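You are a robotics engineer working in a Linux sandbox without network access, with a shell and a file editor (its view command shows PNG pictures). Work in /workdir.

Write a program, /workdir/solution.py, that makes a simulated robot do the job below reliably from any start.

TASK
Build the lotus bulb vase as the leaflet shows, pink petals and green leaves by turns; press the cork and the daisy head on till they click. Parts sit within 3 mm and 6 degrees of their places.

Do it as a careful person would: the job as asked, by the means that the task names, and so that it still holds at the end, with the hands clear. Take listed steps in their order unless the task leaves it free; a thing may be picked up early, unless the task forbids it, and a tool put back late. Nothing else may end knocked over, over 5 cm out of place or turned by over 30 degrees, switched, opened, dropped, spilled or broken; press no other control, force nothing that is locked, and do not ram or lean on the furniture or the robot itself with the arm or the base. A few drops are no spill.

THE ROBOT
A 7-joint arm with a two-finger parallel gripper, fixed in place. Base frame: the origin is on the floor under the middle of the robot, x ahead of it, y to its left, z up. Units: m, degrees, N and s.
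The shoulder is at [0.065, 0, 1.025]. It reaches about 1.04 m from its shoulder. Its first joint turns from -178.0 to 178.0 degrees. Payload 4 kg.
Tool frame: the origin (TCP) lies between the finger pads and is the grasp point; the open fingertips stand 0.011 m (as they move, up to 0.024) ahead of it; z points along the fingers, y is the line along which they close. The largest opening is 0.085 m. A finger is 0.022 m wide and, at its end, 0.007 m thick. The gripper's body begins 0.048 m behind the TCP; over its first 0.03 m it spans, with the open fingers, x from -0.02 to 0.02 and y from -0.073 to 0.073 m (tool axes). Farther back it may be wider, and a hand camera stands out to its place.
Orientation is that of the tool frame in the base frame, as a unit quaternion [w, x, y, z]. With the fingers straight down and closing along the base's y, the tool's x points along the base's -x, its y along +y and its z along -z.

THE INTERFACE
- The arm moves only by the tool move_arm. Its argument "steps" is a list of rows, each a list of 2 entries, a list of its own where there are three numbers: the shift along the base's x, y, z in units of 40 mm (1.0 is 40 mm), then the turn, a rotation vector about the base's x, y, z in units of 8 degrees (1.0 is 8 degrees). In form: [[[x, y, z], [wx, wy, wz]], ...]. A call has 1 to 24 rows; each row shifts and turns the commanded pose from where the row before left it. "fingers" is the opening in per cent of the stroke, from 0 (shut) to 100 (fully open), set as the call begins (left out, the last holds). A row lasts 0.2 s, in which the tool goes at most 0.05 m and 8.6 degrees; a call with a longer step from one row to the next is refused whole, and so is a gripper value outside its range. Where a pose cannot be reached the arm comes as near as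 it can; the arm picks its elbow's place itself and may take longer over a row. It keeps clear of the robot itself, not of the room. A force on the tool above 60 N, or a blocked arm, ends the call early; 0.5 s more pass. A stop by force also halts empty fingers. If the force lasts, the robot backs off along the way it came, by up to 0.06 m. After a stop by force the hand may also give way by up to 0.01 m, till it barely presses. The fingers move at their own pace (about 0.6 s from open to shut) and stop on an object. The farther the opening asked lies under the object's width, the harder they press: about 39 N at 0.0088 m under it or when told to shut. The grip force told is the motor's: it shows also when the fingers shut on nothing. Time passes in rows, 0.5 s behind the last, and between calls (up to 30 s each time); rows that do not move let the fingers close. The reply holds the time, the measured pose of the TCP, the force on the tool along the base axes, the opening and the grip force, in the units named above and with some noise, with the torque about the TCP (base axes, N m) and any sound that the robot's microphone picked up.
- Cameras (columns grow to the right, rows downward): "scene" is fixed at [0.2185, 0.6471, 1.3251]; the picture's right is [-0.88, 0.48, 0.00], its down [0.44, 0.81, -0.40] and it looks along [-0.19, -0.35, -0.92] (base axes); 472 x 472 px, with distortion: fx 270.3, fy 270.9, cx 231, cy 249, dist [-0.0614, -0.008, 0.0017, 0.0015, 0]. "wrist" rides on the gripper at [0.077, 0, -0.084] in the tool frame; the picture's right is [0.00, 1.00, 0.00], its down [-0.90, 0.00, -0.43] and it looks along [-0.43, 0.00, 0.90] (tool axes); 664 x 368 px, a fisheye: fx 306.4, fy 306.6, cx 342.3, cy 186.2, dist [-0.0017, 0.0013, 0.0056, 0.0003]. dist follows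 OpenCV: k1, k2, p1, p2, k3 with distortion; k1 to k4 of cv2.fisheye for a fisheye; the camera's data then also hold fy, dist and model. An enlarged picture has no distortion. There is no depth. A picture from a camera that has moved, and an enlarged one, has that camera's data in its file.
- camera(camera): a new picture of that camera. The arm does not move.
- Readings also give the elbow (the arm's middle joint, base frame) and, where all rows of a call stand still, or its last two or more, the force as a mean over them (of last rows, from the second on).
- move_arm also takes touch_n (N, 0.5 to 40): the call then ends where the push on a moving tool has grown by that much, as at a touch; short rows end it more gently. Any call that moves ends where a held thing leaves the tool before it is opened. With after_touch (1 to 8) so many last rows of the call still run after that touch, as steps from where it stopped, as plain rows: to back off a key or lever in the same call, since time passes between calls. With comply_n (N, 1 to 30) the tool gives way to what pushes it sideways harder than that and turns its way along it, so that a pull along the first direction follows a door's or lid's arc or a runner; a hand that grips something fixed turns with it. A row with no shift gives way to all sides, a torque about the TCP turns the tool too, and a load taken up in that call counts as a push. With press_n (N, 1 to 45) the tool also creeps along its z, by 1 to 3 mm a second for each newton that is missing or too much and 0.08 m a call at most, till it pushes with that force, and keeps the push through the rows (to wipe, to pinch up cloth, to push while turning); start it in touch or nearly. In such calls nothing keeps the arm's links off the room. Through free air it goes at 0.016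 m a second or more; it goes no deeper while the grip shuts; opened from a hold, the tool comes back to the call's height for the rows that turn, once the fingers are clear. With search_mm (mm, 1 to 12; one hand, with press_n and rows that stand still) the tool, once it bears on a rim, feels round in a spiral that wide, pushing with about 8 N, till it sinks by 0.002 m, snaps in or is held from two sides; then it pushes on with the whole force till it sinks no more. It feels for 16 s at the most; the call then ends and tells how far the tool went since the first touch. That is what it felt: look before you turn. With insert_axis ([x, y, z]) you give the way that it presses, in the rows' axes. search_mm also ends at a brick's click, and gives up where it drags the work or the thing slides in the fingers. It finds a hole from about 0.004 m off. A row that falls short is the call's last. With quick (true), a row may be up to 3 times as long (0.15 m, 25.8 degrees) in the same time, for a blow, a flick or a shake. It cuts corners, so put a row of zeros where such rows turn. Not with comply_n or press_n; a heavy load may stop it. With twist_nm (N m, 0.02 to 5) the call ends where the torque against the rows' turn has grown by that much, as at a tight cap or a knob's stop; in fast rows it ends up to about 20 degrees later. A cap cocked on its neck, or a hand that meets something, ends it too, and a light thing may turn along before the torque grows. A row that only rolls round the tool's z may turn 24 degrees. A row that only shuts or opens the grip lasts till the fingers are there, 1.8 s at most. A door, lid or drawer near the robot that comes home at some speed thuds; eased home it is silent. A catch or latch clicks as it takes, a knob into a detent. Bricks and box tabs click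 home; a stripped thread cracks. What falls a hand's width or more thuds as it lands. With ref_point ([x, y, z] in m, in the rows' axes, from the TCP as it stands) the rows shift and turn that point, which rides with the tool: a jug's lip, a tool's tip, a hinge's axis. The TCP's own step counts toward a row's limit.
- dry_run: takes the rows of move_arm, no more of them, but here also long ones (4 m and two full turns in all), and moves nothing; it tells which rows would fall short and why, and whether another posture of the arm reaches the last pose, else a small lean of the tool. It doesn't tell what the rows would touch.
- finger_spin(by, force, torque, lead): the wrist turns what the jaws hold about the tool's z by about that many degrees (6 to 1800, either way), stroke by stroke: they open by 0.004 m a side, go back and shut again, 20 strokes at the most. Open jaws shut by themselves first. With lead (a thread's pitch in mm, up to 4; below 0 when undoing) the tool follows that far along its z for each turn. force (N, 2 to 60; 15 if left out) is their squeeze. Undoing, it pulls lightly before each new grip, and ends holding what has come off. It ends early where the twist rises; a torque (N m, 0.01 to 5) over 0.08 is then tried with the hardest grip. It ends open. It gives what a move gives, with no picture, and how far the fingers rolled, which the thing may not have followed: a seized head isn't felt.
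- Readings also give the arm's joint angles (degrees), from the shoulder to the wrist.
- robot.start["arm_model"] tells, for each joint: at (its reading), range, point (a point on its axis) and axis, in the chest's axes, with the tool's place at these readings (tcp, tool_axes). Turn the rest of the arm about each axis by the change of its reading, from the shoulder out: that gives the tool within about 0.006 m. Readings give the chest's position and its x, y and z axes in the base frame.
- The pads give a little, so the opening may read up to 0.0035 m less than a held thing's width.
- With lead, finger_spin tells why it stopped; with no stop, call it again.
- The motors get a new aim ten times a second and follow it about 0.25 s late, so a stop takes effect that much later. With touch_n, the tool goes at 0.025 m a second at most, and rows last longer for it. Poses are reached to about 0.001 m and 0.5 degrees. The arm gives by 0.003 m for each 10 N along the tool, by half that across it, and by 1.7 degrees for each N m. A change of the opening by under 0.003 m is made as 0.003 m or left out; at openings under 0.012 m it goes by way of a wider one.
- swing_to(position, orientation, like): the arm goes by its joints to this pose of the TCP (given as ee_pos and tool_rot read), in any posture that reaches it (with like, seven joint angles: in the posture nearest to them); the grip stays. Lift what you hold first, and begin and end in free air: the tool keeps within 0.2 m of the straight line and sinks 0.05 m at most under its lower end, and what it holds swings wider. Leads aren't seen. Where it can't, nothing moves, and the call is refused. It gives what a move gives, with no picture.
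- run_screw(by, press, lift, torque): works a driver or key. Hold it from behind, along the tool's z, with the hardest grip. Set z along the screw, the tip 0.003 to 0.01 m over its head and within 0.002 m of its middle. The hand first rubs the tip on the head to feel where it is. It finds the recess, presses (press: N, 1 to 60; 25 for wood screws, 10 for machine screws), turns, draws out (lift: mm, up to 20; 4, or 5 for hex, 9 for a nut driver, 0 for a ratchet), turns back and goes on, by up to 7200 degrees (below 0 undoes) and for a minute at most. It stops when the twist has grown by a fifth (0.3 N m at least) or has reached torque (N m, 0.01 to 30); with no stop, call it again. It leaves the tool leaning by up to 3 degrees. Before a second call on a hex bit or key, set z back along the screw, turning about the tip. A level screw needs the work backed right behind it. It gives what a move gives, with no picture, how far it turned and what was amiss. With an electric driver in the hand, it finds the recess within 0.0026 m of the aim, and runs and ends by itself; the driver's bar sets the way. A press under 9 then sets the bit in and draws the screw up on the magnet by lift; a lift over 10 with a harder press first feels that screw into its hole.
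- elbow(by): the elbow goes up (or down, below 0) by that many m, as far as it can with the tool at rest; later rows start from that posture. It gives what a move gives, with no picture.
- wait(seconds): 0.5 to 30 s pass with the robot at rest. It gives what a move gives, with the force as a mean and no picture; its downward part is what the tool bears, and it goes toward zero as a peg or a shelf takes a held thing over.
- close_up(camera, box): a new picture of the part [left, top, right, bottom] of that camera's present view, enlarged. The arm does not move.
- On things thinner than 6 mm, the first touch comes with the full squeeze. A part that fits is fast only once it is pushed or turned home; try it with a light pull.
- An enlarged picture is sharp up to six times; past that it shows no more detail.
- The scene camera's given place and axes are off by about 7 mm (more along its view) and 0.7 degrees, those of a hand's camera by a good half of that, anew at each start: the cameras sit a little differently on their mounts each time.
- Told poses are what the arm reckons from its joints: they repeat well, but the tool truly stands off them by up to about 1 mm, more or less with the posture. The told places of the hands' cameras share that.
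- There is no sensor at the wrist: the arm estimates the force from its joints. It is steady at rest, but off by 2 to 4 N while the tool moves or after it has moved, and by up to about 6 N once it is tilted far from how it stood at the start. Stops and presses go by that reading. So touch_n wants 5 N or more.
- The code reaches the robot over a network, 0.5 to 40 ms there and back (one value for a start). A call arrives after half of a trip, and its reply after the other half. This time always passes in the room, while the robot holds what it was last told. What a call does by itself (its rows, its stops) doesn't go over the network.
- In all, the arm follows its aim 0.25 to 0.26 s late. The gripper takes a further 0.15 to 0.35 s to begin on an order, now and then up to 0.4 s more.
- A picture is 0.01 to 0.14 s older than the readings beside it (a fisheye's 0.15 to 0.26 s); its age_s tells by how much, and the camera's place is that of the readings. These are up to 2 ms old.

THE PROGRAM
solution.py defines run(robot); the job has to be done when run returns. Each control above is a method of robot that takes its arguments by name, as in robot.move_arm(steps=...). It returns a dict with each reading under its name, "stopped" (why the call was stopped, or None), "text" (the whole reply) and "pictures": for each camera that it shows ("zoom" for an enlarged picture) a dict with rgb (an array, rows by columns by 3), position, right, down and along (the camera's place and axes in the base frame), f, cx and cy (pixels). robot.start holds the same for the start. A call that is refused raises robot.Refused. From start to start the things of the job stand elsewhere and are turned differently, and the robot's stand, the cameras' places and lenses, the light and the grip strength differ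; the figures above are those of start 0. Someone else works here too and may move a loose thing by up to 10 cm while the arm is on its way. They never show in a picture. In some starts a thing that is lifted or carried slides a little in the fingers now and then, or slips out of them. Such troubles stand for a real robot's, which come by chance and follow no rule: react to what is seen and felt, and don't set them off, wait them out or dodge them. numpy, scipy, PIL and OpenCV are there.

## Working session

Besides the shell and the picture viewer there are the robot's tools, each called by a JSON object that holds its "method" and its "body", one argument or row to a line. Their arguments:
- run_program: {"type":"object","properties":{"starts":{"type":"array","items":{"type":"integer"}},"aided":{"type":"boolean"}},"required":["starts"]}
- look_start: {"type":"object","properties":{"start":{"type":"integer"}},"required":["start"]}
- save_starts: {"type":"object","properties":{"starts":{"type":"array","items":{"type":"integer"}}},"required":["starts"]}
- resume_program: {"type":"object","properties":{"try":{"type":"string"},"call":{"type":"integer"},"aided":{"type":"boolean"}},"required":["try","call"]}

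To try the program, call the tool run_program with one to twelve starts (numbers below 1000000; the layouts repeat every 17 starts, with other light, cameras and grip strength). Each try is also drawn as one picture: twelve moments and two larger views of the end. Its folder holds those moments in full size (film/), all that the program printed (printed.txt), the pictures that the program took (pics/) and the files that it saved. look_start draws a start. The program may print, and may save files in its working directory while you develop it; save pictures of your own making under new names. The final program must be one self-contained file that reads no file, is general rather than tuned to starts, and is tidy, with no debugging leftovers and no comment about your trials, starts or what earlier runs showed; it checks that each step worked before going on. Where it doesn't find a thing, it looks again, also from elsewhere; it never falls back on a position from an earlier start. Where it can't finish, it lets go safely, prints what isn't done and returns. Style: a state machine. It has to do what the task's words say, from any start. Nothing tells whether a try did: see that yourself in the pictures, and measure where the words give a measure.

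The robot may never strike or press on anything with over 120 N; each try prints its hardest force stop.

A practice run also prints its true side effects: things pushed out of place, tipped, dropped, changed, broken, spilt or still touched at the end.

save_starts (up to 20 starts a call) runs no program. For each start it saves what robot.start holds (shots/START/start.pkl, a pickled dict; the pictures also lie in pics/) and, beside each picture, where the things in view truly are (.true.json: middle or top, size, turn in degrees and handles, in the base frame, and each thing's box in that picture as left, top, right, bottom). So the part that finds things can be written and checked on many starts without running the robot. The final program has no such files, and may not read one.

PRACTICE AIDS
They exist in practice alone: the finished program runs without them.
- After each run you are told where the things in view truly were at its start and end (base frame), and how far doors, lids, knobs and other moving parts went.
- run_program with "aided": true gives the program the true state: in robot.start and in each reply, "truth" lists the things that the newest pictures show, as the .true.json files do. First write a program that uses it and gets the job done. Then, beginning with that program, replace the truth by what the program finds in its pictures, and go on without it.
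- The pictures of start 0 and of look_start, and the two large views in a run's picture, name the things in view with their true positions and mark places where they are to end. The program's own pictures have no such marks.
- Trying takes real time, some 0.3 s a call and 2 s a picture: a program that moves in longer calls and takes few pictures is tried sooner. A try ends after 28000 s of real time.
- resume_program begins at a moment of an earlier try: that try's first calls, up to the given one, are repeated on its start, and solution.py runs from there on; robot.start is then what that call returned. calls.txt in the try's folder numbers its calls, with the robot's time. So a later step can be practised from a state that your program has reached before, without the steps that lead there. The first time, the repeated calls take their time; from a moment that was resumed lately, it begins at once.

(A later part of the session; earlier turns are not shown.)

{"method": "run_program", "body": {
  "starts": [134,135,136,137,138,139,140,141,142,144]
}}

```text
start 134: the program ran to its end; ended at 1024 s after 599 calls; force stops 0; side effects: none; picture: runs/070_start134/film.png
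truly, at the start (base frame, m): slotted lotus disc middle [0.559, 0.383, 0.774], turned -38.0 degrees; pink craft stick petal middle [0.285, 0.574, 0.812], turned 44.0 degrees; green craft stick leaf middle [0.353, 0.504, 0.801], turned 44.0 degrees; pink craft stick petal middle [0.377, 0.594, 0.812], turned 44.0 degrees; green craft stick leaf middle [0.318, 0.54, 0.801], turned 44.0 degrees; pink craft stick petal middle [0.389, 0.466, 0.812], turned 44.0 degrees; green craft stick leaf middle [0.341, 0.631, 0.801], turned 44.0 degrees; pink craft stick petal middle [0.446, 0.522, 0.812], turned 44.0 degrees; green craft stick leaf middle [0.41, 0.559, 0.801], turned 44.0 degrees; large pearl ring middle [0.631, 0.22, 0.779], turned -43.0 degrees; dabbed bulb middle [0.706, 0.294, 0.825], turned -43.0 degrees; small pearl ring middle [0.682, 0.173, 0.778], turned -43.0 degrees; flower stem middle [0.767, 0.258, 0.807], turned -43.0 degrees; cork middle [0.638, 0.102, 0.779], turned -124.0 degrees; daisy head middle [0.761, 0.155, 0.779], turned -43.0 degrees; petal board middle [0.364, 0.549, 0.769], turned -46.0 degrees
truly, at the end (base frame, m): slotted lotus disc middle [0.558, 0.383, 0.774], turned -38.0 degrees; pink craft stick petal middle [0.598, 0.432, 0.807], turned -38.0 degrees; green craft stick leaf middle [0.5, 0.377, 0.797], turned 97.0 degrees; pink craft stick petal middle [0.608, 0.344, 0.807], turned 52.0 degrees; green craft stick leaf middle [0.551, 0.441, 0.797], turned 7.0 degrees; pink craft stick petal middle [0.509, 0.422, 0.807], turned 52.0 degrees; green craft stick leaf middle [0.616, 0.39, 0.797], turned -83.0 degrees; pink craft stick petal middle [0.519, 0.334, 0.807], turned -38.0 degrees; green craft stick leaf middle [0.566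, 0.325, 0.797], turned 7.0 degrees; large pearl ring middle [0.559, 0.383, 0.784], turned -17.0 degrees; dabbed bulb middle [0.558, 0.382, 0.833], turned -20.0 degrees; small pearl ring middle [0.558, 0.382, 0.857], turned 53.0 degrees; flower stem middle [0.558, 0.382, 0.921], turned -34.0 degrees; cork middle [0.558, 0.382, 0.889], turned -81.0 degrees; daisy head middle [0.558, 0.383, 0.963], turned -8.0 degrees; petal board middle [0.364, 0.549, 0.769], turned -46.0 degrees
509 Setback: the daisy is not where it was
The vase is built.
calls 599 shots 126 cpu 150

start 135: the program ran to its end; ended at 957 s after 556 calls; force stops 0; side effects: none; picture: runs/070_start135/film.png
truly, at the start (base frame, m): slotted lotus disc middle [0.505, 0.337, 0.774], turned -150.0 degrees; pink craft stick petal middle [0.178, 0.487, 0.812], turned 42.0 degrees; green craft stick leaf middle [0.244, 0.414, 0.801], turned 42.0 degrees; pink craft stick petal middle [0.271, 0.503, 0.812], turned 42.0 degrees; green craft stick leaf middle [0.21, 0.451, 0.801], turned 42.0 degrees; pink craft stick petal middle [0.279, 0.375, 0.812], turned 42.0 degrees; green craft stick leaf middle [0.236, 0.542, 0.801], turned 42.0 degrees; pink craft stick petal middle [0.338, 0.429, 0.812], turned 42.0 degrees; green craft stick leaf middle [0.303, 0.468, 0.801], turned 42.0 degrees; large pearl ring middle [0.528, 0.118, 0.779], turned -43.0 degrees; dabbed bulb middle [0.747, 0.305, 0.786], turned 137.0 degrees; small pearl ring middle [0.579, 0.07, 0.778], turned -43.0 degrees; flower stem middle [0.664, 0.155, 0.807], turned -43.0 degrees; cork middle [0.522, 0.03, 0.779], turned 31.0 degrees; daisy head middle [0.452, 0.092, 0.779], turned -134.0 degrees;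 trimmings board middle [0.606, 0.106, 0.77], turned -43.0 degrees
truly, at the end (base frame, m): slotted lotus disc middle [0.505, 0.337, 0.774], turned -150.0 degrees; pink craft stick petal middle [0.45, 0.305, 0.807], turned 120.0 degrees; green craft stick leaf middle [0.448, 0.351, 0.797], turned 75.0 degrees; pink craft stick petal middle [0.536, 0.282, 0.807], turned 30.0 degrees; green craft stick leaf middle [0.519, 0.393, 0.797], turned -15.0 degrees; pink craft stick petal middle [0.473, 0.391, 0.807], turned 30.0 degrees; green craft stick leaf middle [0.561, 0.322, 0.797], turned 75.0 degrees; pink craft stick petal middle [0.559, 0.368, 0.807], turned 120.0 degrees; green craft stick leaf middle [0.49, 0.28, 0.797], turned 165.0 degrees; large pearl ring middle [0.504, 0.338, 0.784], turned -38.0 degrees; dabbed bulb middle [0.505, 0.337, 0.833], turned 161.0 degrees; small pearl ring middle [0.505, 0.337, 0.857], turned 67.0 degrees; flower stem middle [0.506, 0.337, 0.921], turned -23.0 degrees; cork middle [0.505, 0.337, 0.889], turned 77.0 degrees; daisy head middle [0.506, 0.337, 0.963], turned -104.0 degrees; lotus leaflet middle [0.624, 0.557, 0.893], turned -45.0 degrees
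The vase is built.
calls 556 shots 120 cpu 137

start 136: the program ran to its end; ended at 1243 s after 734 calls; force stops 0; side effects: none; picture: runs/070_start136/film.png
truly, at the start (base frame, m): slotted lotus disc middle [0.407, 0.462, 0.774], turned 140.0 degrees; pink craft stick petal middle [0.111, 0.598, 0.812], turned 48.0 degrees; green craft stick leaf middle [0.184, 0.532, 0.801], turned 48.0 degrees; pink craft stick petal middle [0.202, 0.624, 0.812], turned 48.0 degrees; green craft stick leaf middle [0.147, 0.566, 0.801], turned 48.0 degrees; pink craft stick petal middle [0.222, 0.498, 0.812], turned 48.0 degrees; green craft stick leaf middle [0.163, 0.659, 0.801], turned 48.0 degrees; pink craft stick petal middle [0.276, 0.557, 0.812], turned 48.0 degrees; green craft stick leaf middle [0.237, 0.592, 0.801], turned 48.0 degrees; large pearl ring middle [0.46, 0.269, 0.779], turned -45.0 degrees; dabbed bulb middle [0.566, 0.405, 0.823], turned 107.0 degrees; small pearl ring middle [0.509, 0.219, 0.778], turned -45.0 degrees; flower stem middle [0.597, 0.301, 0.807], turned -45.0 degrees; cork middle [0.663, 0.171, 0.772], turned 66.0 degrees; daisy head middle [0.435, 0.157, 0.775], turned 100.0 degrees; petal board middle [0.192, 0.579, 0.769], turned -42.0 degrees
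truly, at the end (base frame, m): slotted lotus disc middle [0.407, 0.462, 0.774], turned 140.0 degrees; pink craft stick petal middle [0.448, 0.511, 0.807], turned -40.0 degrees; green craft stick leaf middle [0.413, 0.404, 0.797], turned 5.0 degrees; pink craft stick petal middle [0.359, 0.503, 0.807], turned 50.0 degrees; green craft stick leaf middle [0.465, 0.468, 0.797], turned 95.0 degrees; pink craft stick petal middle [0.456, 0.422, 0.807], turned 50.0 degrees; green craft stick leaf middle [0.402, 0.52, 0.797], turned 5.0 degrees; pink craft stick petal middle [0.367, 0.414, 0.807], turned -40.0 degrees; green craft stick leaf middle [0.349, 0.457, 0.797], turned 95.0 degrees; large pearl ring middle [0.407, 0.463, 0.784], turned -17.0 degrees; dabbed bulb middle [0.407, 0.463, 0.833], turned 127.0 degrees; small pearl ring middle [0.407, 0.463, 0.857], turned -8.0 degrees; flower stem middle [0.407, 0.463, 0.921], turned -40.0 degrees; cork middle [0.407, 0.463, 0.889], turned 117.0 degrees; daisy head middle [0.406, 0.463, 0.964], turned -67.0 degrees; trimmings board middle [0.537, 0.255, 0.77], turned -45.0 degrees
452 Setback: the hand did not get where it should (stopped in row 14: the held thing left the tool; the commanded pose is now the measured one)
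475 Setback: there is no way to move the leaf
504 Setback: there is no way to move the leaf
The vase is built.
calls 734 shots 137 cpu 178

start 137: the program ran to its end; ended at 979 s after 569 calls; force stops 0; side effects: none; picture: runs/070_start137/film.png
truly, at the start (base frame, m): slotted lotus disc middle [0.377, 0.407, 0.774], turned -42.0 degrees; pink craft stick petal middle [0.093, 0.596, 0.812], turned 38.0 degrees; green craft stick leaf middle [0.154, 0.519, 0.801], turned 38.0 degrees; pink craft stick petal middle [0.187, 0.606, 0.812], turned 38.0 degrees; green craft stick leaf middle [0.123, 0.558, 0.801], turned 38.0 degrees; pink craft stick petal middle [0.186, 0.478, 0.812], turned 38.0 degrees; green craft stick leaf middle [0.155, 0.647, 0.801], turned 38.0 degrees; pink craft stick petal middle [0.249, 0.528, 0.812], turned 38.0 degrees; green craft stick leaf middle [0.216, 0.568, 0.801], turned 38.0 degrees; large pearl ring middle [0.421, 0.232, 0.779], turned -47.0 degrees; dabbed bulb middle [0.501, 0.3, 0.825], turned -47.0 degrees; small pearl ring middle [0.469, 0.181, 0.778], turned -47.0 degrees; flower stem middle [0.56, 0.26, 0.807], turned -47.0 degrees; cork middle [0.598, 0.361, 0.771], turned 75.0 degrees; daisy head middle [0.546, 0.157, 0.779], turned -47.0 degrees; trimmings board middle [0.498, 0.216, 0.77], turned -47.0 degrees
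truly, at the end (base frame, m): slotted lotus disc middle [0.377, 0.407, 0.774], turned -42.0 degrees; pink craft stick petal middle [0.331, 0.449, 0.807], turned 48.0 degrees; green craft stick leaf middle [0.374, 0.466, 0.797], turned 3.0 degrees; pink craft stick petal middle [0.42, 0.454, 0.807], turned -42.0 degrees; green craft stick leaf middle [0.436, 0.41, 0.797], turned 93.0 degrees; pink craft stick petal middle [0.424, 0.365, 0.807], turned 48.0 degrees; green craft stick leaf middle [0.38, 0.349, 0.797], turned 3.0 degrees; pink craft stick petal middle [0.335, 0.361, 0.807], turned -42.0 degrees; green craft stick leaf middle [0.319, 0.404, 0.797], turned 93.0 degrees; large pearl ring middle [0.377, 0.407, 0.784], turned -22.0 degrees; dabbed bulb middle [0.378, 0.408, 0.833], turned -23.0 degrees; small pearl ring middle [0.378, 0.408, 0.857], turned -29.0 degrees; flower stem middle [0.378, 0.408, 0.921], turned -24.0 degrees; cork middle [0.378, 0.408, 0.889], turned 58.0 degrees; daisy head middle [0.378, 0.408, 0.963], turned 2.0 degrees; trimmings board middle [0.498, 0.215, 0.77], turned -47.0 degrees
140 Setback: the hand did not get where it should (stopped in row 1: the held thing left the tool; the commanded pose is now the measured one)
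The vase is built.
calls 569 shots 124 cpu 159

start 138: the program ran to its end; ended at 948 s after 556 calls; force stops 0; side effects: none; picture: runs/070_start138/film.png
truly, at the start (base frame, m): slotted lotus disc middle [0.451, 0.411, 0.774], turned -43.0 degrees; pink craft stick petal middle [0.179, 0.602, 0.812], turned 51.0 degrees; green craft stick leaf middle [0.255, 0.54, 0.801], turned 51.0 degrees; green craft stick leaf middle [0.216, 0.572, 0.801], turned 51.0 degrees; pink craft stick petal middle [0.295, 0.508, 0.812], turned 51.0 degrees; green craft stick leaf middle [0.228, 0.666, 0.801], turned 51.0 degrees; pink craft stick petal middle [0.346, 0.57, 0.812], turned 51.0 degrees; green craft stick leaf middle [0.305, 0.603, 0.801], turned 51.0 degrees; large pearl ring middle [0.532, 0.261, 0.779], turned -49.0 degrees; dabbed bulb middle [0.762, 0.429, 0.786], turned 136.0 degrees; small pearl ring middle [0.578, 0.208, 0.778], turned -49.0 degrees; flower stem middle [0.672, 0.283, 0.807], turned -49.0 degrees; cork middle [0.601, 0.101, 0.779], turned 177.0 degrees; daisy head middle [0.429, 0.238, 0.771], turned -7.0 degrees; petal board middle [0.261, 0.587, 0.769], turned -39.0 degrees
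truly, at the end (base frame, m): slotted lotus disc middle [0.451, 0.411, 0.774], turned -43.0 degrees; pink craft stick petal middle [0.494, 0.457, 0.807], turned -43.0 degrees; green craft stick leaf middle [0.452, 0.353, 0.797], turned 2.0 degrees; pink craft stick petal middle [0.497, 0.368, 0.807], turned 47.0 degrees; green craft stick leaf middle [0.449, 0.469, 0.797], turned 2.0 degrees; pink craft stick petal middle [0.405, 0.454, 0.807], turned 47.0 degrees; green craft stick leaf middle [0.509, 0.413, 0.797], turned -88.0 degrees; pink craft stick petal middle [0.407, 0.365, 0.807], turned -43.0 degrees; green craft stick leaf middle [0.393, 0.409, 0.797], turned 92.0 degrees; large pearl ring middle [0.451, 0.411, 0.784], turned -36.0 degrees; dabbed bulb middle [0.451, 0.411, 0.833], turned 163.0 degrees; small pearl ring middle [0.451, 0.411, 0.857], turned -87.0 degrees; flower stem middle [0.45, 0.411, 0.921], turned -23.0 degrees; cork middle [0.451, 0.411, 0.889], turned -143.0 degrees; daisy head middle [0.45, 0.411, 0.963], turned 1.0 degrees; trimmings board middle [0.609, 0.242, 0.77], turned -49.0 degrees
The vase is built.
calls 556 shots 120 cpu 131

start 139: the program ran to its end; ended at 1107 s after 643 calls; force stops 0; side effects: none; picture: runs/070_start139/film.png
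truly, at the start (base frame, m): slotted lotus disc middle [0.547, 0.317, 0.774], turned -41.0 degrees; pink craft stick petal middle [0.273, 0.476, 0.812], turned 41.0 degrees; green craft stick leaf middle [0.337, 0.402, 0.801], turned 41.0 degrees; pink craft stick petal middle [0.366, 0.491, 0.812], turned 41.0 degrees; green craft stick leaf middle [0.305, 0.44, 0.801], turned 41.0 degrees; pink craft stick petal middle [0.371, 0.363, 0.812], turned 41.0 degrees; green craft stick leaf middle [0.332, 0.53, 0.801], turned 41.0 degrees; pink craft stick petal middle [0.432, 0.415, 0.812], turned 41.0 degrees; green craft stick leaf middle [0.398, 0.455, 0.801], turned 41.0 degrees; large pearl ring middle [0.587, 0.11, 0.779], turned -46.0 degrees; dabbed bulb middle [0.688, 0.251, 0.823], turned -145.0 degrees; small pearl ring middle [0.636, 0.06, 0.778], turned -46.0 degrees; flower stem middle [0.725, 0.14, 0.807], turned -46.0 degrees; cork middle [0.646, -0.047, 0.779], turned -32.0 degrees; daisy head middle [0.747, 0.016, 0.779], turned -40.0 degrees; petal board middle [0.351, 0.447, 0.769], turned -49.0 degrees
truly, at the end (base frame, m): slotted lotus disc middle [0.547, 0.317, 0.774], turned -41.0 degrees; pink craft stick petal middle [0.588, 0.365, 0.807], turned -41.0 degrees; green craft stick leaf middle [0.489, 0.312, 0.797], turned -86.0 degrees; pink craft stick petal middle [0.595, 0.276, 0.807], turned 49.0 degrees; green craft stick leaf middle [0.542, 0.375, 0.797], turned -176.0 degrees; pink craft stick petal middle [0.499, 0.358, 0.807], turned 49.0 degrees; green craft stick leaf middle [0.605, 0.322, 0.797], turned 94.0 degrees; pink craft stick petal middle [0.506, 0.269, 0.807], turned -41.0 degrees; green craft stick leaf middle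 [0.552, 0.259, 0.797], turned 4.0 degrees; large pearl ring middle [0.546, 0.317, 0.784], turned -3.0 degrees; dabbed bulb middle [0.548, 0.317, 0.833], turned -134.0 degrees; small pearl ring middle [0.548, 0.317, 0.857], turned -19.0 degrees; flower stem middle [0.548, 0.317, 0.921], turned -24.0 degrees; cork middle [0.548, 0.317, 0.889], turned -3.0 degrees; daisy head middle [0.549, 0.318, 0.963], turned 9.0 degrees; petal board middle [0.348, 0.451, 0.769], turned -49.0 degrees
351 Setback: the hand did not get where it should (stopped in row 9: the held thing left the tool; the commanded pose is now the measured one)
376 Setback: there is no way to move the leaf
The vase is built.
calls 643 shots 135 cpu 166

start 140: the program ran to its end; ended at 945 s after 567 calls; force stops 0; side effects: none; picture: runs/070_start140/film.png
truly, at the start (base frame, m): slotted lotus disc middle [0.42, 0.47, 0.774], turned -47.0 degrees; pink craft stick petal middle [0.155, 0.682, 0.812], turned 34.0 degrees; green craft stick leaf middle [0.21, 0.601, 0.801], turned 34.0 degrees; pink craft stick petal middle [0.25, 0.686, 0.812], turned 34.0 degrees; green craft stick leaf middle [0.182, 0.642, 0.801], turned 34.0 degrees; pink craft stick petal middle [0.239, 0.558, 0.812], turned 34.0 degrees; green craft stick leaf middle [0.22, 0.729, 0.801], turned 34.0 degrees; pink craft stick petal middle [0.306, 0.603, 0.812], turned 34.0 degrees; green craft stick leaf middle [0.277, 0.646, 0.801], turned 34.0 degrees; large pearl ring middle [0.479, 0.307, 0.779], turned -48.0 degrees; dabbed bulb middle [0.56, 0.374, 0.825], turned -48.0 degrees; small pearl ring middle [0.526, 0.255, 0.778], turned -48.0 degrees; flower stem middle [0.618, 0.332, 0.807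], turned -48.0 degrees; cork middle [0.553, 0.141, 0.779], turned -14.0 degrees; daisy head middle [0.718, 0.334, 0.771], turned -32.0 degrees; trimmings board middle [0.556, 0.289, 0.77], turned -48.0 degrees
truly, at the end (base frame, m): slotted lotus disc middle [0.42, 0.47, 0.774], turned -47.0 degrees; pink craft stick petal middle [0.377, 0.517, 0.807], turned 43.0 degrees; green craft stick leaf middle [0.478, 0.468, 0.797], turned 88.0 degrees; pink craft stick petal middle [0.463, 0.424, 0.807], turned 43.0 degrees; green craft stick leaf middle [0.362, 0.473, 0.797], turned 88.0 degrees; pink craft stick petal middle [0.374, 0.428, 0.807], turned -47.0 degrees; green craft stick leaf middle [0.422, 0.529, 0.797], turned -2.0 degrees; pink craft stick petal middle [0.466, 0.513, 0.807], turned -47.0 degrees; green craft stick leaf middle [0.418, 0.412, 0.797], turned -2.0 degrees; dabbed bulb middle [0.42, 0.471, 0.833], turned -24.0 degrees; small pearl ring middle [0.42, 0.471, 0.857], turned 31.0 degrees; flower stem middle [0.421, 0.471, 0.921], turned -24.0 degrees; cork middle [0.42, 0.471, 0.889], turned 31.0 degrees; daisy head middle [0.422, 0.472, 0.963], turned -32.0 degrees; trimmings board middle [0.556, 0.289, 0.77], turned -48.0 degrees
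The vase is built.
calls 567 shots 119 cpu 124

start 141: the program ran to its end; ended at 891 s after 545 calls; force stops 0; side effects: none; picture: runs/070_start141/film.png
truly, at the start (base frame, m): slotted lotus disc middle [0.506, 0.338, 0.774], turned -49.0 degrees; pink craft stick petal middle [0.206, 0.471, 0.812], turned 51.0 degrees; green craft stick leaf middle [0.282, 0.41, 0.801], turned 51.0 degrees; pink craft stick petal middle [0.295, 0.502, 0.812], turned 51.0 degrees; green craft stick leaf middle [0.243, 0.441, 0.801], turned 51.0 degrees; pink craft stick petal middle [0.323, 0.377, 0.812], turned 51.0 degrees; green craft stick leaf middle [0.255, 0.535, 0.801], turned 51.0 degrees; pink craft stick petal middle [0.373, 0.44, 0.812], turned 51.0 degrees; green craft stick leaf middle [0.332, 0.472, 0.801], turned 51.0 degrees; large pearl ring middle [0.524, 0.121, 0.779], turned -46.0 degrees; dabbed bulb middle [0.602, 0.191, 0.825], turned -46.0 degrees; small pearl ring middle [0.572, 0.071, 0.778], turned -46.0 degrees; flower stem middle [0.662, 0.151, 0.807], turned -46.0 degrees; cork middle [0.584, -0.013, 0.779], turned -67.0 degrees; daisy head middle [0.65, 0.049, 0.779], turned -46.0 degrees; petal board middle [0.288, 0.457, 0.769], turned -39.0 degrees
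truly, at the end (base frame, m): slotted lotus disc middle [0.505, 0.338, 0.774], turned -49.0 degrees; pink craft stick petal middle [0.553, 0.379, 0.807], turned -49.0 degrees; green craft stick leaf middle [0.447, 0.343, 0.797], turned 86.0 degrees; pink craft stick petal middle [0.464, 0.386, 0.807], turned 41.0 degrees; green craft stick leaf middle [0.51, 0.396, 0.797], turned -4.0 degrees; pink craft stick petal middle [0.458, 0.297, 0.807], turned 131.0 degrees; green craft stick leaf middle [0.564, 0.334, 0.797], turned 86.0 degrees; pink craft stick petal middle [0.547, 0.291, 0.807], turned -139.0 degrees; green craft stick leaf middle [0.501, 0.28, 0.797], turned 176.0 degrees; dabbed bulb middle [0.505, 0.338, 0.833], turned -27.0 degrees; small pearl ring middle [0.505, 0.338, 0.857], turned -5.0 degrees; flower stem middle [0.506, 0.339, 0.921], turned -26.0 degrees; cork middle [0.505, 0.338, 0.889], turned -25.0 degrees; daisy head middle [0.506, 0.339, 0.963], turned -3.0 degrees; lotus leaflet middle [0.622, 0.532, 0.893], turned -41.0 degrees; petal board middle [0.288, 0.457, 0.769], turned -39.0 degrees
truly, parts that move: tweezers arm turns from 0 (shut) to 4 (open) degrees: -0 at the start, -0 to -0 on the way, -0 at the end; turntable plate turns from 0 (shut) to 360 (open) degrees: -0 at the start, -0 to -0 on the way, -0 at the end
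The vase is built.
calls 545 shots 118 cpu 116

start 142: the program ran to its end; ended at 1001 s after 562 calls; force stops 0; side effects: none; picture: runs/070_start142/film.png
truly, at the start (base frame, m): slotted lotus disc middle [0.461, 0.296, 0.774], turned -49.0 degrees; pink craft stick petal middle [0.193, 0.478, 0.812], turned 55.0 degrees; green craft stick leaf middle [0.274, 0.422, 0.801], turned 55.0 degrees; pink craft stick petal middle [0.28, 0.515, 0.812], turned 55.0 degrees; green craft stick leaf middle [0.233, 0.451, 0.801], turned 55.0 degrees; pink craft stick petal middle [0.316, 0.393, 0.812], turned 55.0 degrees; green craft stick leaf middle [0.237, 0.545, 0.801], turned 55.0 degrees; pink craft stick petal middle [0.362, 0.458, 0.812], turned 55.0 degrees; green craft stick leaf middle [0.319, 0.488, 0.801], turned 55.0 degrees; large pearl ring middle [0.527, 0.141, 0.779], turned -46.0 degrees; dabbed bulb middle [0.607, 0.21, 0.825], turned -46.0 degrees; small pearl ring middle [0.575, 0.09, 0.778], turned -46.0 degrees; flower stem middle [0.666, 0.169, 0.807], turned -46.0 degrees; cork middle [0.761, 0.136, 0.779], turned 72.0 degrees; daisy head middle [0.73, 0.197, 0.775], turned -53.0 degrees; petal board middle [0.276, 0.469, 0.769], turned -35.0 degrees
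truly, at the end (base frame, m): slotted lotus disc middle [0.461, 0.296, 0.774], turned -49.0 degrees; pink craft stick petal middle [0.502, 0.248, 0.807], turned 41.0 degrees; green craft stick leaf middle [0.519, 0.292, 0.797], turned -94.0 degrees; pink craft stick petal middle [0.419, 0.343, 0.807], turned 41.0 degrees; green craft stick leaf middle [0.402, 0.3, 0.797], turned -94.0 degrees; pink craft stick petal middle [0.508, 0.337, 0.807], turned -49.0 degrees; green craft stick leaf middle [0.456, 0.238, 0.797], turned 176.0 degrees; pink craft stick petal middle [0.413, 0.254, 0.807], turned -49.0 degrees; green craft stick leaf middle [0.465, 0.354, 0.797], turned -4.0 degrees; large pearl ring middle [0.46, 0.297, 0.784], turned -11.0 degrees; dabbed bulb middle [0.461, 0.296, 0.833], turned -30.0 degrees; small pearl ring middle [0.461, 0.296, 0.857], turned -1.0 degrees; flower stem middle [0.461, 0.296, 0.921], turned -21.0 degrees; cork middle [0.461, 0.296, 0.889], turned 109.0 degrees; daisy head middle [0.461, 0.295, 0.963], turned -17.0 degrees; lotus leaflet middle [0.635, 0.53, 0.893], turned -44.0 degrees
485 Setback: there is no way to move the daisy
The vase is built.
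calls 562 shots 121 cpu 157

start 144: the program ran to its end; ended at 940 s after 555 calls; force stops 0; side effects: none; picture: runs/070_start144/film.png
truly, at the start (base frame, m): slotted lotus disc middle [0.431, 0.393, 0.774], turned -44.0 degrees; pink craft stick petal middle [0.197, 0.572, 0.812], turned 43.0 degrees; green craft stick leaf middle [0.263, 0.499, 0.801], turned 43.0 degrees; pink craft stick petal middle [0.289, 0.589, 0.812], turned 43.0 degrees; green craft stick leaf middle [0.229, 0.536, 0.801], turned 43.0 degrees; pink craft stick petal middle [0.298, 0.461, 0.812], turned 43.0 degrees; green craft stick leaf middle [0.254, 0.627, 0.801], turned 43.0 degrees; pink craft stick petal middle [0.357, 0.515, 0.812], turned 43.0 degrees; green craft stick leaf middle [0.322, 0.554, 0.801], turned 43.0 degrees; large pearl ring middle [0.489, 0.228, 0.779], turned -45.0 degrees; dabbed bulb middle [0.74, 0.368, 0.787], turned -18.0 degrees; small pearl ring middle [0.539, 0.179, 0.778], turned -45.0 degrees; flower stem middle [0.628, 0.26, 0.807], turned -45.0 degrees; cork middle [0.719, 0.179, 0.772], turned -6.0 degrees; daisy head middle [0.437, 0.168, 0.779], turned 61.0 degrees; petal board middle [0.276, 0.545, 0.769], turned -47.0 degrees
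truly, at the end (base frame, m): slotted lotus disc middle [0.431, 0.393, 0.774], turned -44.0 degrees; pink craft stick petal middle [0.474, 0.438, 0.807], turned -44.0 degrees; green craft stick leaf middle [0.43, 0.451, 0.797], turned 1.0 degrees; pink craft stick petal middle [0.386, 0.436, 0.807], turned 46.0 degrees; green craft stick leaf middle [0.373, 0.391, 0.797], turned -89.0 degrees; pink craft stick petal middle [0.476, 0.349, 0.807], turned 46.0 degrees; green craft stick leaf middle [0.489, 0.394, 0.797], turned -89.0 degrees; pink craft stick petal middle [0.387, 0.348, 0.807], turned -44.0 degrees; green craft stick leaf middle [0.432, 0.334, 0.797], turned -179.0 degrees; dabbed bulb middle [0.43, 0.393, 0.833], turned 43.0 degrees; small pearl ring middle [0.43, 0.393, 0.857], turned -86.0 degrees; flower stem middle [0.431, 0.393, 0.921], turned -28.0 degrees; cork middle [0.43, 0.393, 0.889], turned 158.0 degrees; daisy head middle [0.431, 0.393, 0.963], turned 76.0 degrees; trimmings board middle [0.567, 0.214, 0.77], turned -45.0 degrees; petal board middle [0.276, 0.545, 0.769], turned -47.0 degrees
truly, parts that move: tweezers arm turns from 0 (shut) to 4 (open) degrees: -0 at the start, -0 to -0 on the way, -0 at the end
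The vase is built.
calls 555 shots 120 cpu 138
```

```bash
cd /workdir; grep -n -A40 "APPROACH daisy" runs/070_start134/log.txt | cut -c1-220 | head -60; echo ......; grep -n -B12 -A30 "no way to move the daisy" runs/070_start142/log.txt | cut -c1-220 | head -90
```

```text
514:APPROACH daisy #505 cpu 120
515-   plan w17 cost 0.25 lean 10->10 roll 118->112 final ('stem', 0) [ 3.9  0.  36.8] pitch 10 open 31 cpu 120
516-   confirm daisy False 0.00/0.00 [761.2 154.6 778.9] tilt 0.2 moved [0. 0. 0.] shot 109
517-RECOVER daisy #509 cpu 121 the daisy is not where it was
518-STAND_BACK daisy #509 cpu 121
519-LOCATE daisy #512 cpu 121
520-   study daisy True 0.93/0.83 [718.7 202.8 778.6] axis az -45 tilt 0.4 x tilt 90.3 sunk 0.3 from [761. 155. 779.] shots [110, 111, 112] cpu 123
521-   study daisy True 0.94/0.66 [718.7 203.  778.9] axis az -82 tilt 0.4 x tilt 90.0 sunk 0.1 from [719. 203. 779.] shots [113, 114, 115] cpu 142
522-CHOOSE daisy #532 cpu 142
523:APPROACH daisy #532 cpu 142
524-   plan w17 cost 0.00 lean 0->0 roll 136->148 final ('stem', 0) [ 0.  0. 36.] pitch 0 open 31 cpu 142
525-   confirm daisy True 0.91/0.79 [719.  203.  778.9] tilt 0.0 moved [ 0.3 -0.   0. ] shot 116
526-GRASP daisy #536 cpu 143
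527-     #538 5 {'touch_n': 7} z805.6 F [0.6, 0.9, 2.8] w31.6 0.0 |  | 
528-     #539 2 {'touch_n': 7} z804.0 F [0.4, 0.3, 3.4] w31.6 0.1 |  | 
529-     #540 3 {'fingers': 9.411764705882353} z804.1 F [0.4, 0.3, 3.4] w16.8 43.7 |  | 
530-CARRY daisy #541 cpu 143
531-   measure daisy 0.58/0.68 [-0.56  0.25 -0.05] mm [0.3 0.2 0. ] deg shot 118 of 1 off axis [34]
532-   measure bulb 0.71/0.79 [ 0.06 -0.59  0.04] mm [ 0.2  0.  -0. ] deg shot 120 of 1 off axis [9]
533-   measure cork 0.76/0.94 [ 0.25  0.02 -0.09] mm [-0.  0.  0.] deg shot 121 of 1 off axis [12]
534-   measure stem 0.80/0.74 [ 0.01 -0.04  0.02] mm [ 0.   0.2 -0. ] deg shot 122 of 1 off axis [14]
535-INSERT daisy #550 cpu 147
536-     #551 24 {'touch_n': 9} z998.0 F [0.3, 1.1, 3.3] w16.8 43.9 |  | 
537-       at [-0.6 -1.1 10. ] aim [ 0. -0.]
538-     #552 8 {'touch_n': 9} z997.8 F [0.7, 1.2, 2.3] w16.8 43.6 |  | 
539-       at [-0.5 -1.   9.8] aim [ 0. -0.]
540-     #553 9 {'touch_n': 9} z997.2 F [-0.3, 1.2, 0.9] w16.8 44.4 |  | 
541-       at [-0.1 -0.3  9.2] aim [ 0. -0.]
542-     #554 9 {'touch_n': 9} z997.2 F [0.8, 0.6, 2.5] w16.8 43.7 |  | 
543-       at [ 0.2 -0.1  9.2] aim [ 0. -0.]
544-     #555 9 {'touch_n': 9} z997.9 F [0.4, -0.3, 1.7] w16.8 44.5 |  | 
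545-       at [-0.  -0.3  9.9] aim [ 0. -0.]
546-     #556 8 {'touch_n': 9} z997.3 F [0.5, 1.0, 2.6] w16.8 44.4 |  | 
547-       at [ 0.  -0.6  9.3] aim [ 0. -0.]
548-     #557 9 {'touch_n': 9} z997.7 F [0.1, -1.1, 2.7] w16.8 43.9 |  | 
549-       at [ 0.2 -0.5  9.7] aim [ 0. -0.]
550-     #558 9 {'touch_n': 9} z997.7 F [2.0, 0.2, 2.0] w16.8 44.3 |  | 
551-       at [ 0.3 -0.5  9.7] aim [ 0. -0.]
552-     #559 12 {'touch_n': 5} z994.7 F [0.5, 0.6, 3.1] w16.8 44.2 | stopped in row 9: the force on the tool changed by as much as was asked | 
553-       at [ 0.3 -0.4  6.7] aim [ 0. -0.]
554-     #562 3 {} z992.8 F [0.4, 1.6, 9.3] w16.8 44.0 |  | 
555-     #563 3 {} z992.6 F [0.9, 0.5, 9.9] w16.8 43.7 |  | 
556-     #564 3 {} z988.2 F [-0.8, 0.8, 9.3] w16.8 44.0 |  | heard: snap
557-STRAIGHTEN daisy #566 cpu 147
558-RELEASE daisy #568 cpu 147
559-   short 0.51
560-CHECK daisy #571 cpu 147
561-   measure daisy 0.91/0.80 [-1.09  1.66 -0.69] mm [-1.6 -1.1  0.4] deg shot 123 of 1 off axis [24]
562-   off [-1.09  1.66 -0.69] mm [-1.6 -1.1  0.4] deg
563-CENTRE daisy #573 cpu 147
......
498-       at [ 0.2  0.2 19.4] aim [-0. -0.]
499-     #477 23 {'touch_n': 5} z940.8 F [1.4, 0.7, 1.7] w12.7 20.5 | stopped in row 23: the force on the tool changed by as much as was asked | 
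500-       at [-0.5 -0.2  0. ] aim [-0. -0.]
501-RELEASE stem #477 cpu 115
502-   short 0.00
503-CHECK stem #480 cpu 115
504-   measure bulb 0.63/0.74 [ 0.22 -0.18  0.14] mm [ 0.   0.1 -0. ] deg shot 106 of 1 off axis [17]
505-   measure cork 0.80/0.87 [-0.06  0.09 -0.05] mm [-0. -0.  0.] deg shot 107 of 1 off axis [23]
506-   measure stem 0.65/0.74 [-0.34 -0.17  0.14] mm [ 0.1 -0.1  0. ] deg shot 108 of 1 off axis [27]
507-   off [-0.34 -0.17  0.14] mm [ 0.1 -0.1  0. ] deg
508-CHOOSE stem #485 cpu 117
509-APPROACH daisy #485 cpu 117
510:RECOVER daisy #485 cpu 123 there is no way to move the daisy
511-DRAG daisy #485 cpu 123
512-     #487 3 {'fingers': 0.0} z1001.3 F [3.0, 2.3, 0.1] w0.0 22.3 |  | 
513-     #490 14 {'touch_n': 5} z806.3 F [1.9, 1.1, -0.6] w0.0 21.9 | stopped in row 14: the force on the tool changed by as much as was asked | 
514-     #492 9 {'touch_n': 12} z806.4 F [2.9, -2.9, 5.9] w0.0 17.1 |  | 
515-STAND_BACK daisy #493 cpu 130
516-LOCATE daisy #496 cpu 130
517-   study daisy True 0.89/0.66 [713.6 210.1 770.5] axis az 29 tilt 0.4 x tilt 90.4 sunk 0.2 from [715. 213. 774.] shots [109, 110, 111] cpu 149
518-CHOOSE daisy #508 cpu 149
519-APPROACH daisy #508 cpu 149
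520-   plan w17 cost 0.00 lean 0->0 roll -143->-130 final ('stem', 0) [ 0.  0. 36.] pitch 0 open 31 cpu 149
521-   confirm daisy True 0.83/0.79 [713.4 209.7 770.7] tilt 0.0 moved [-0.2 -0.4  0. ] shot 112
522-GRASP daisy #512 cpu 150
523-     #514 5 {'touch_n': 7} z798.5 F [0.9, 1.3, 0.5] w30.7 0.0 |  | 
524-     #515 2 {'touch_n': 7} z795.7 F [0.1, 1.3, 0.9] w30.7 0.1 |  | 
525-     #516 3 {'fingers': 9.411764705882353} z795.6 F [0.2, 0.2, 1.7] w16.9 20.8 |  | 
526-CARRY daisy #517 cpu 150
527-   measure daisy 0.67/0.69 [-0.94 -0.23  0.02] mm [-0.3  1.5  2.1] deg shot 114 of 1 off axis [37]
528-   measure bulb 0.68/0.76 [ 0.05 -0.18  0.07] mm [ 0.  0. -0.] deg shot 116 of 1 off axis [10]
529-   measure cork 0.71/0.90 [ 0.22  0.18 -0.09] mm [ 0.   0.1 -0. ] deg shot 117 of 1 off axis [12]
530-   measure stem 0.79/0.71 [ 0.03 -0.03  0.  ] mm [-0.1  0.1  0. ] deg shot 118 of 1 off axis [15]
531-INSERT daisy #526 cpu 156
532-     #527 24 {'touch_n': 9} z997.5 F [2.0, 0.6, -0.1] w16.9 20.6 |  | 
533-       at [-0.2  0.2  9.9] aim [-0. -0.]
534-     #528 8 {'touch_n': 9} z997.3 F [1.9, 0.9, -1.2] w16.9 21.2 |  | 
535-       at [0.1 0.3 9.7] aim [-0. -0.]
536-     #529 9 {'touch_n': 9} z997.6 F [1.2, 1.2, 0.5] w16.9 21.2 |  | 
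537-       at [ 0.4 -0.  10. ] aim [-0. -0.]
538-     #530 8 {'touch_n': 9} z997.6 F [1.5, 0.9, 0.5] w16.9 21.2 |  | 
539-       at [ 0.5  0.2 10. ] aim [-0. -0.]
540-     #531 8 {'touch_n': 9} z997.7 F [2.8, 0.5, 1.5] w16.9 21.2 |  | 
```

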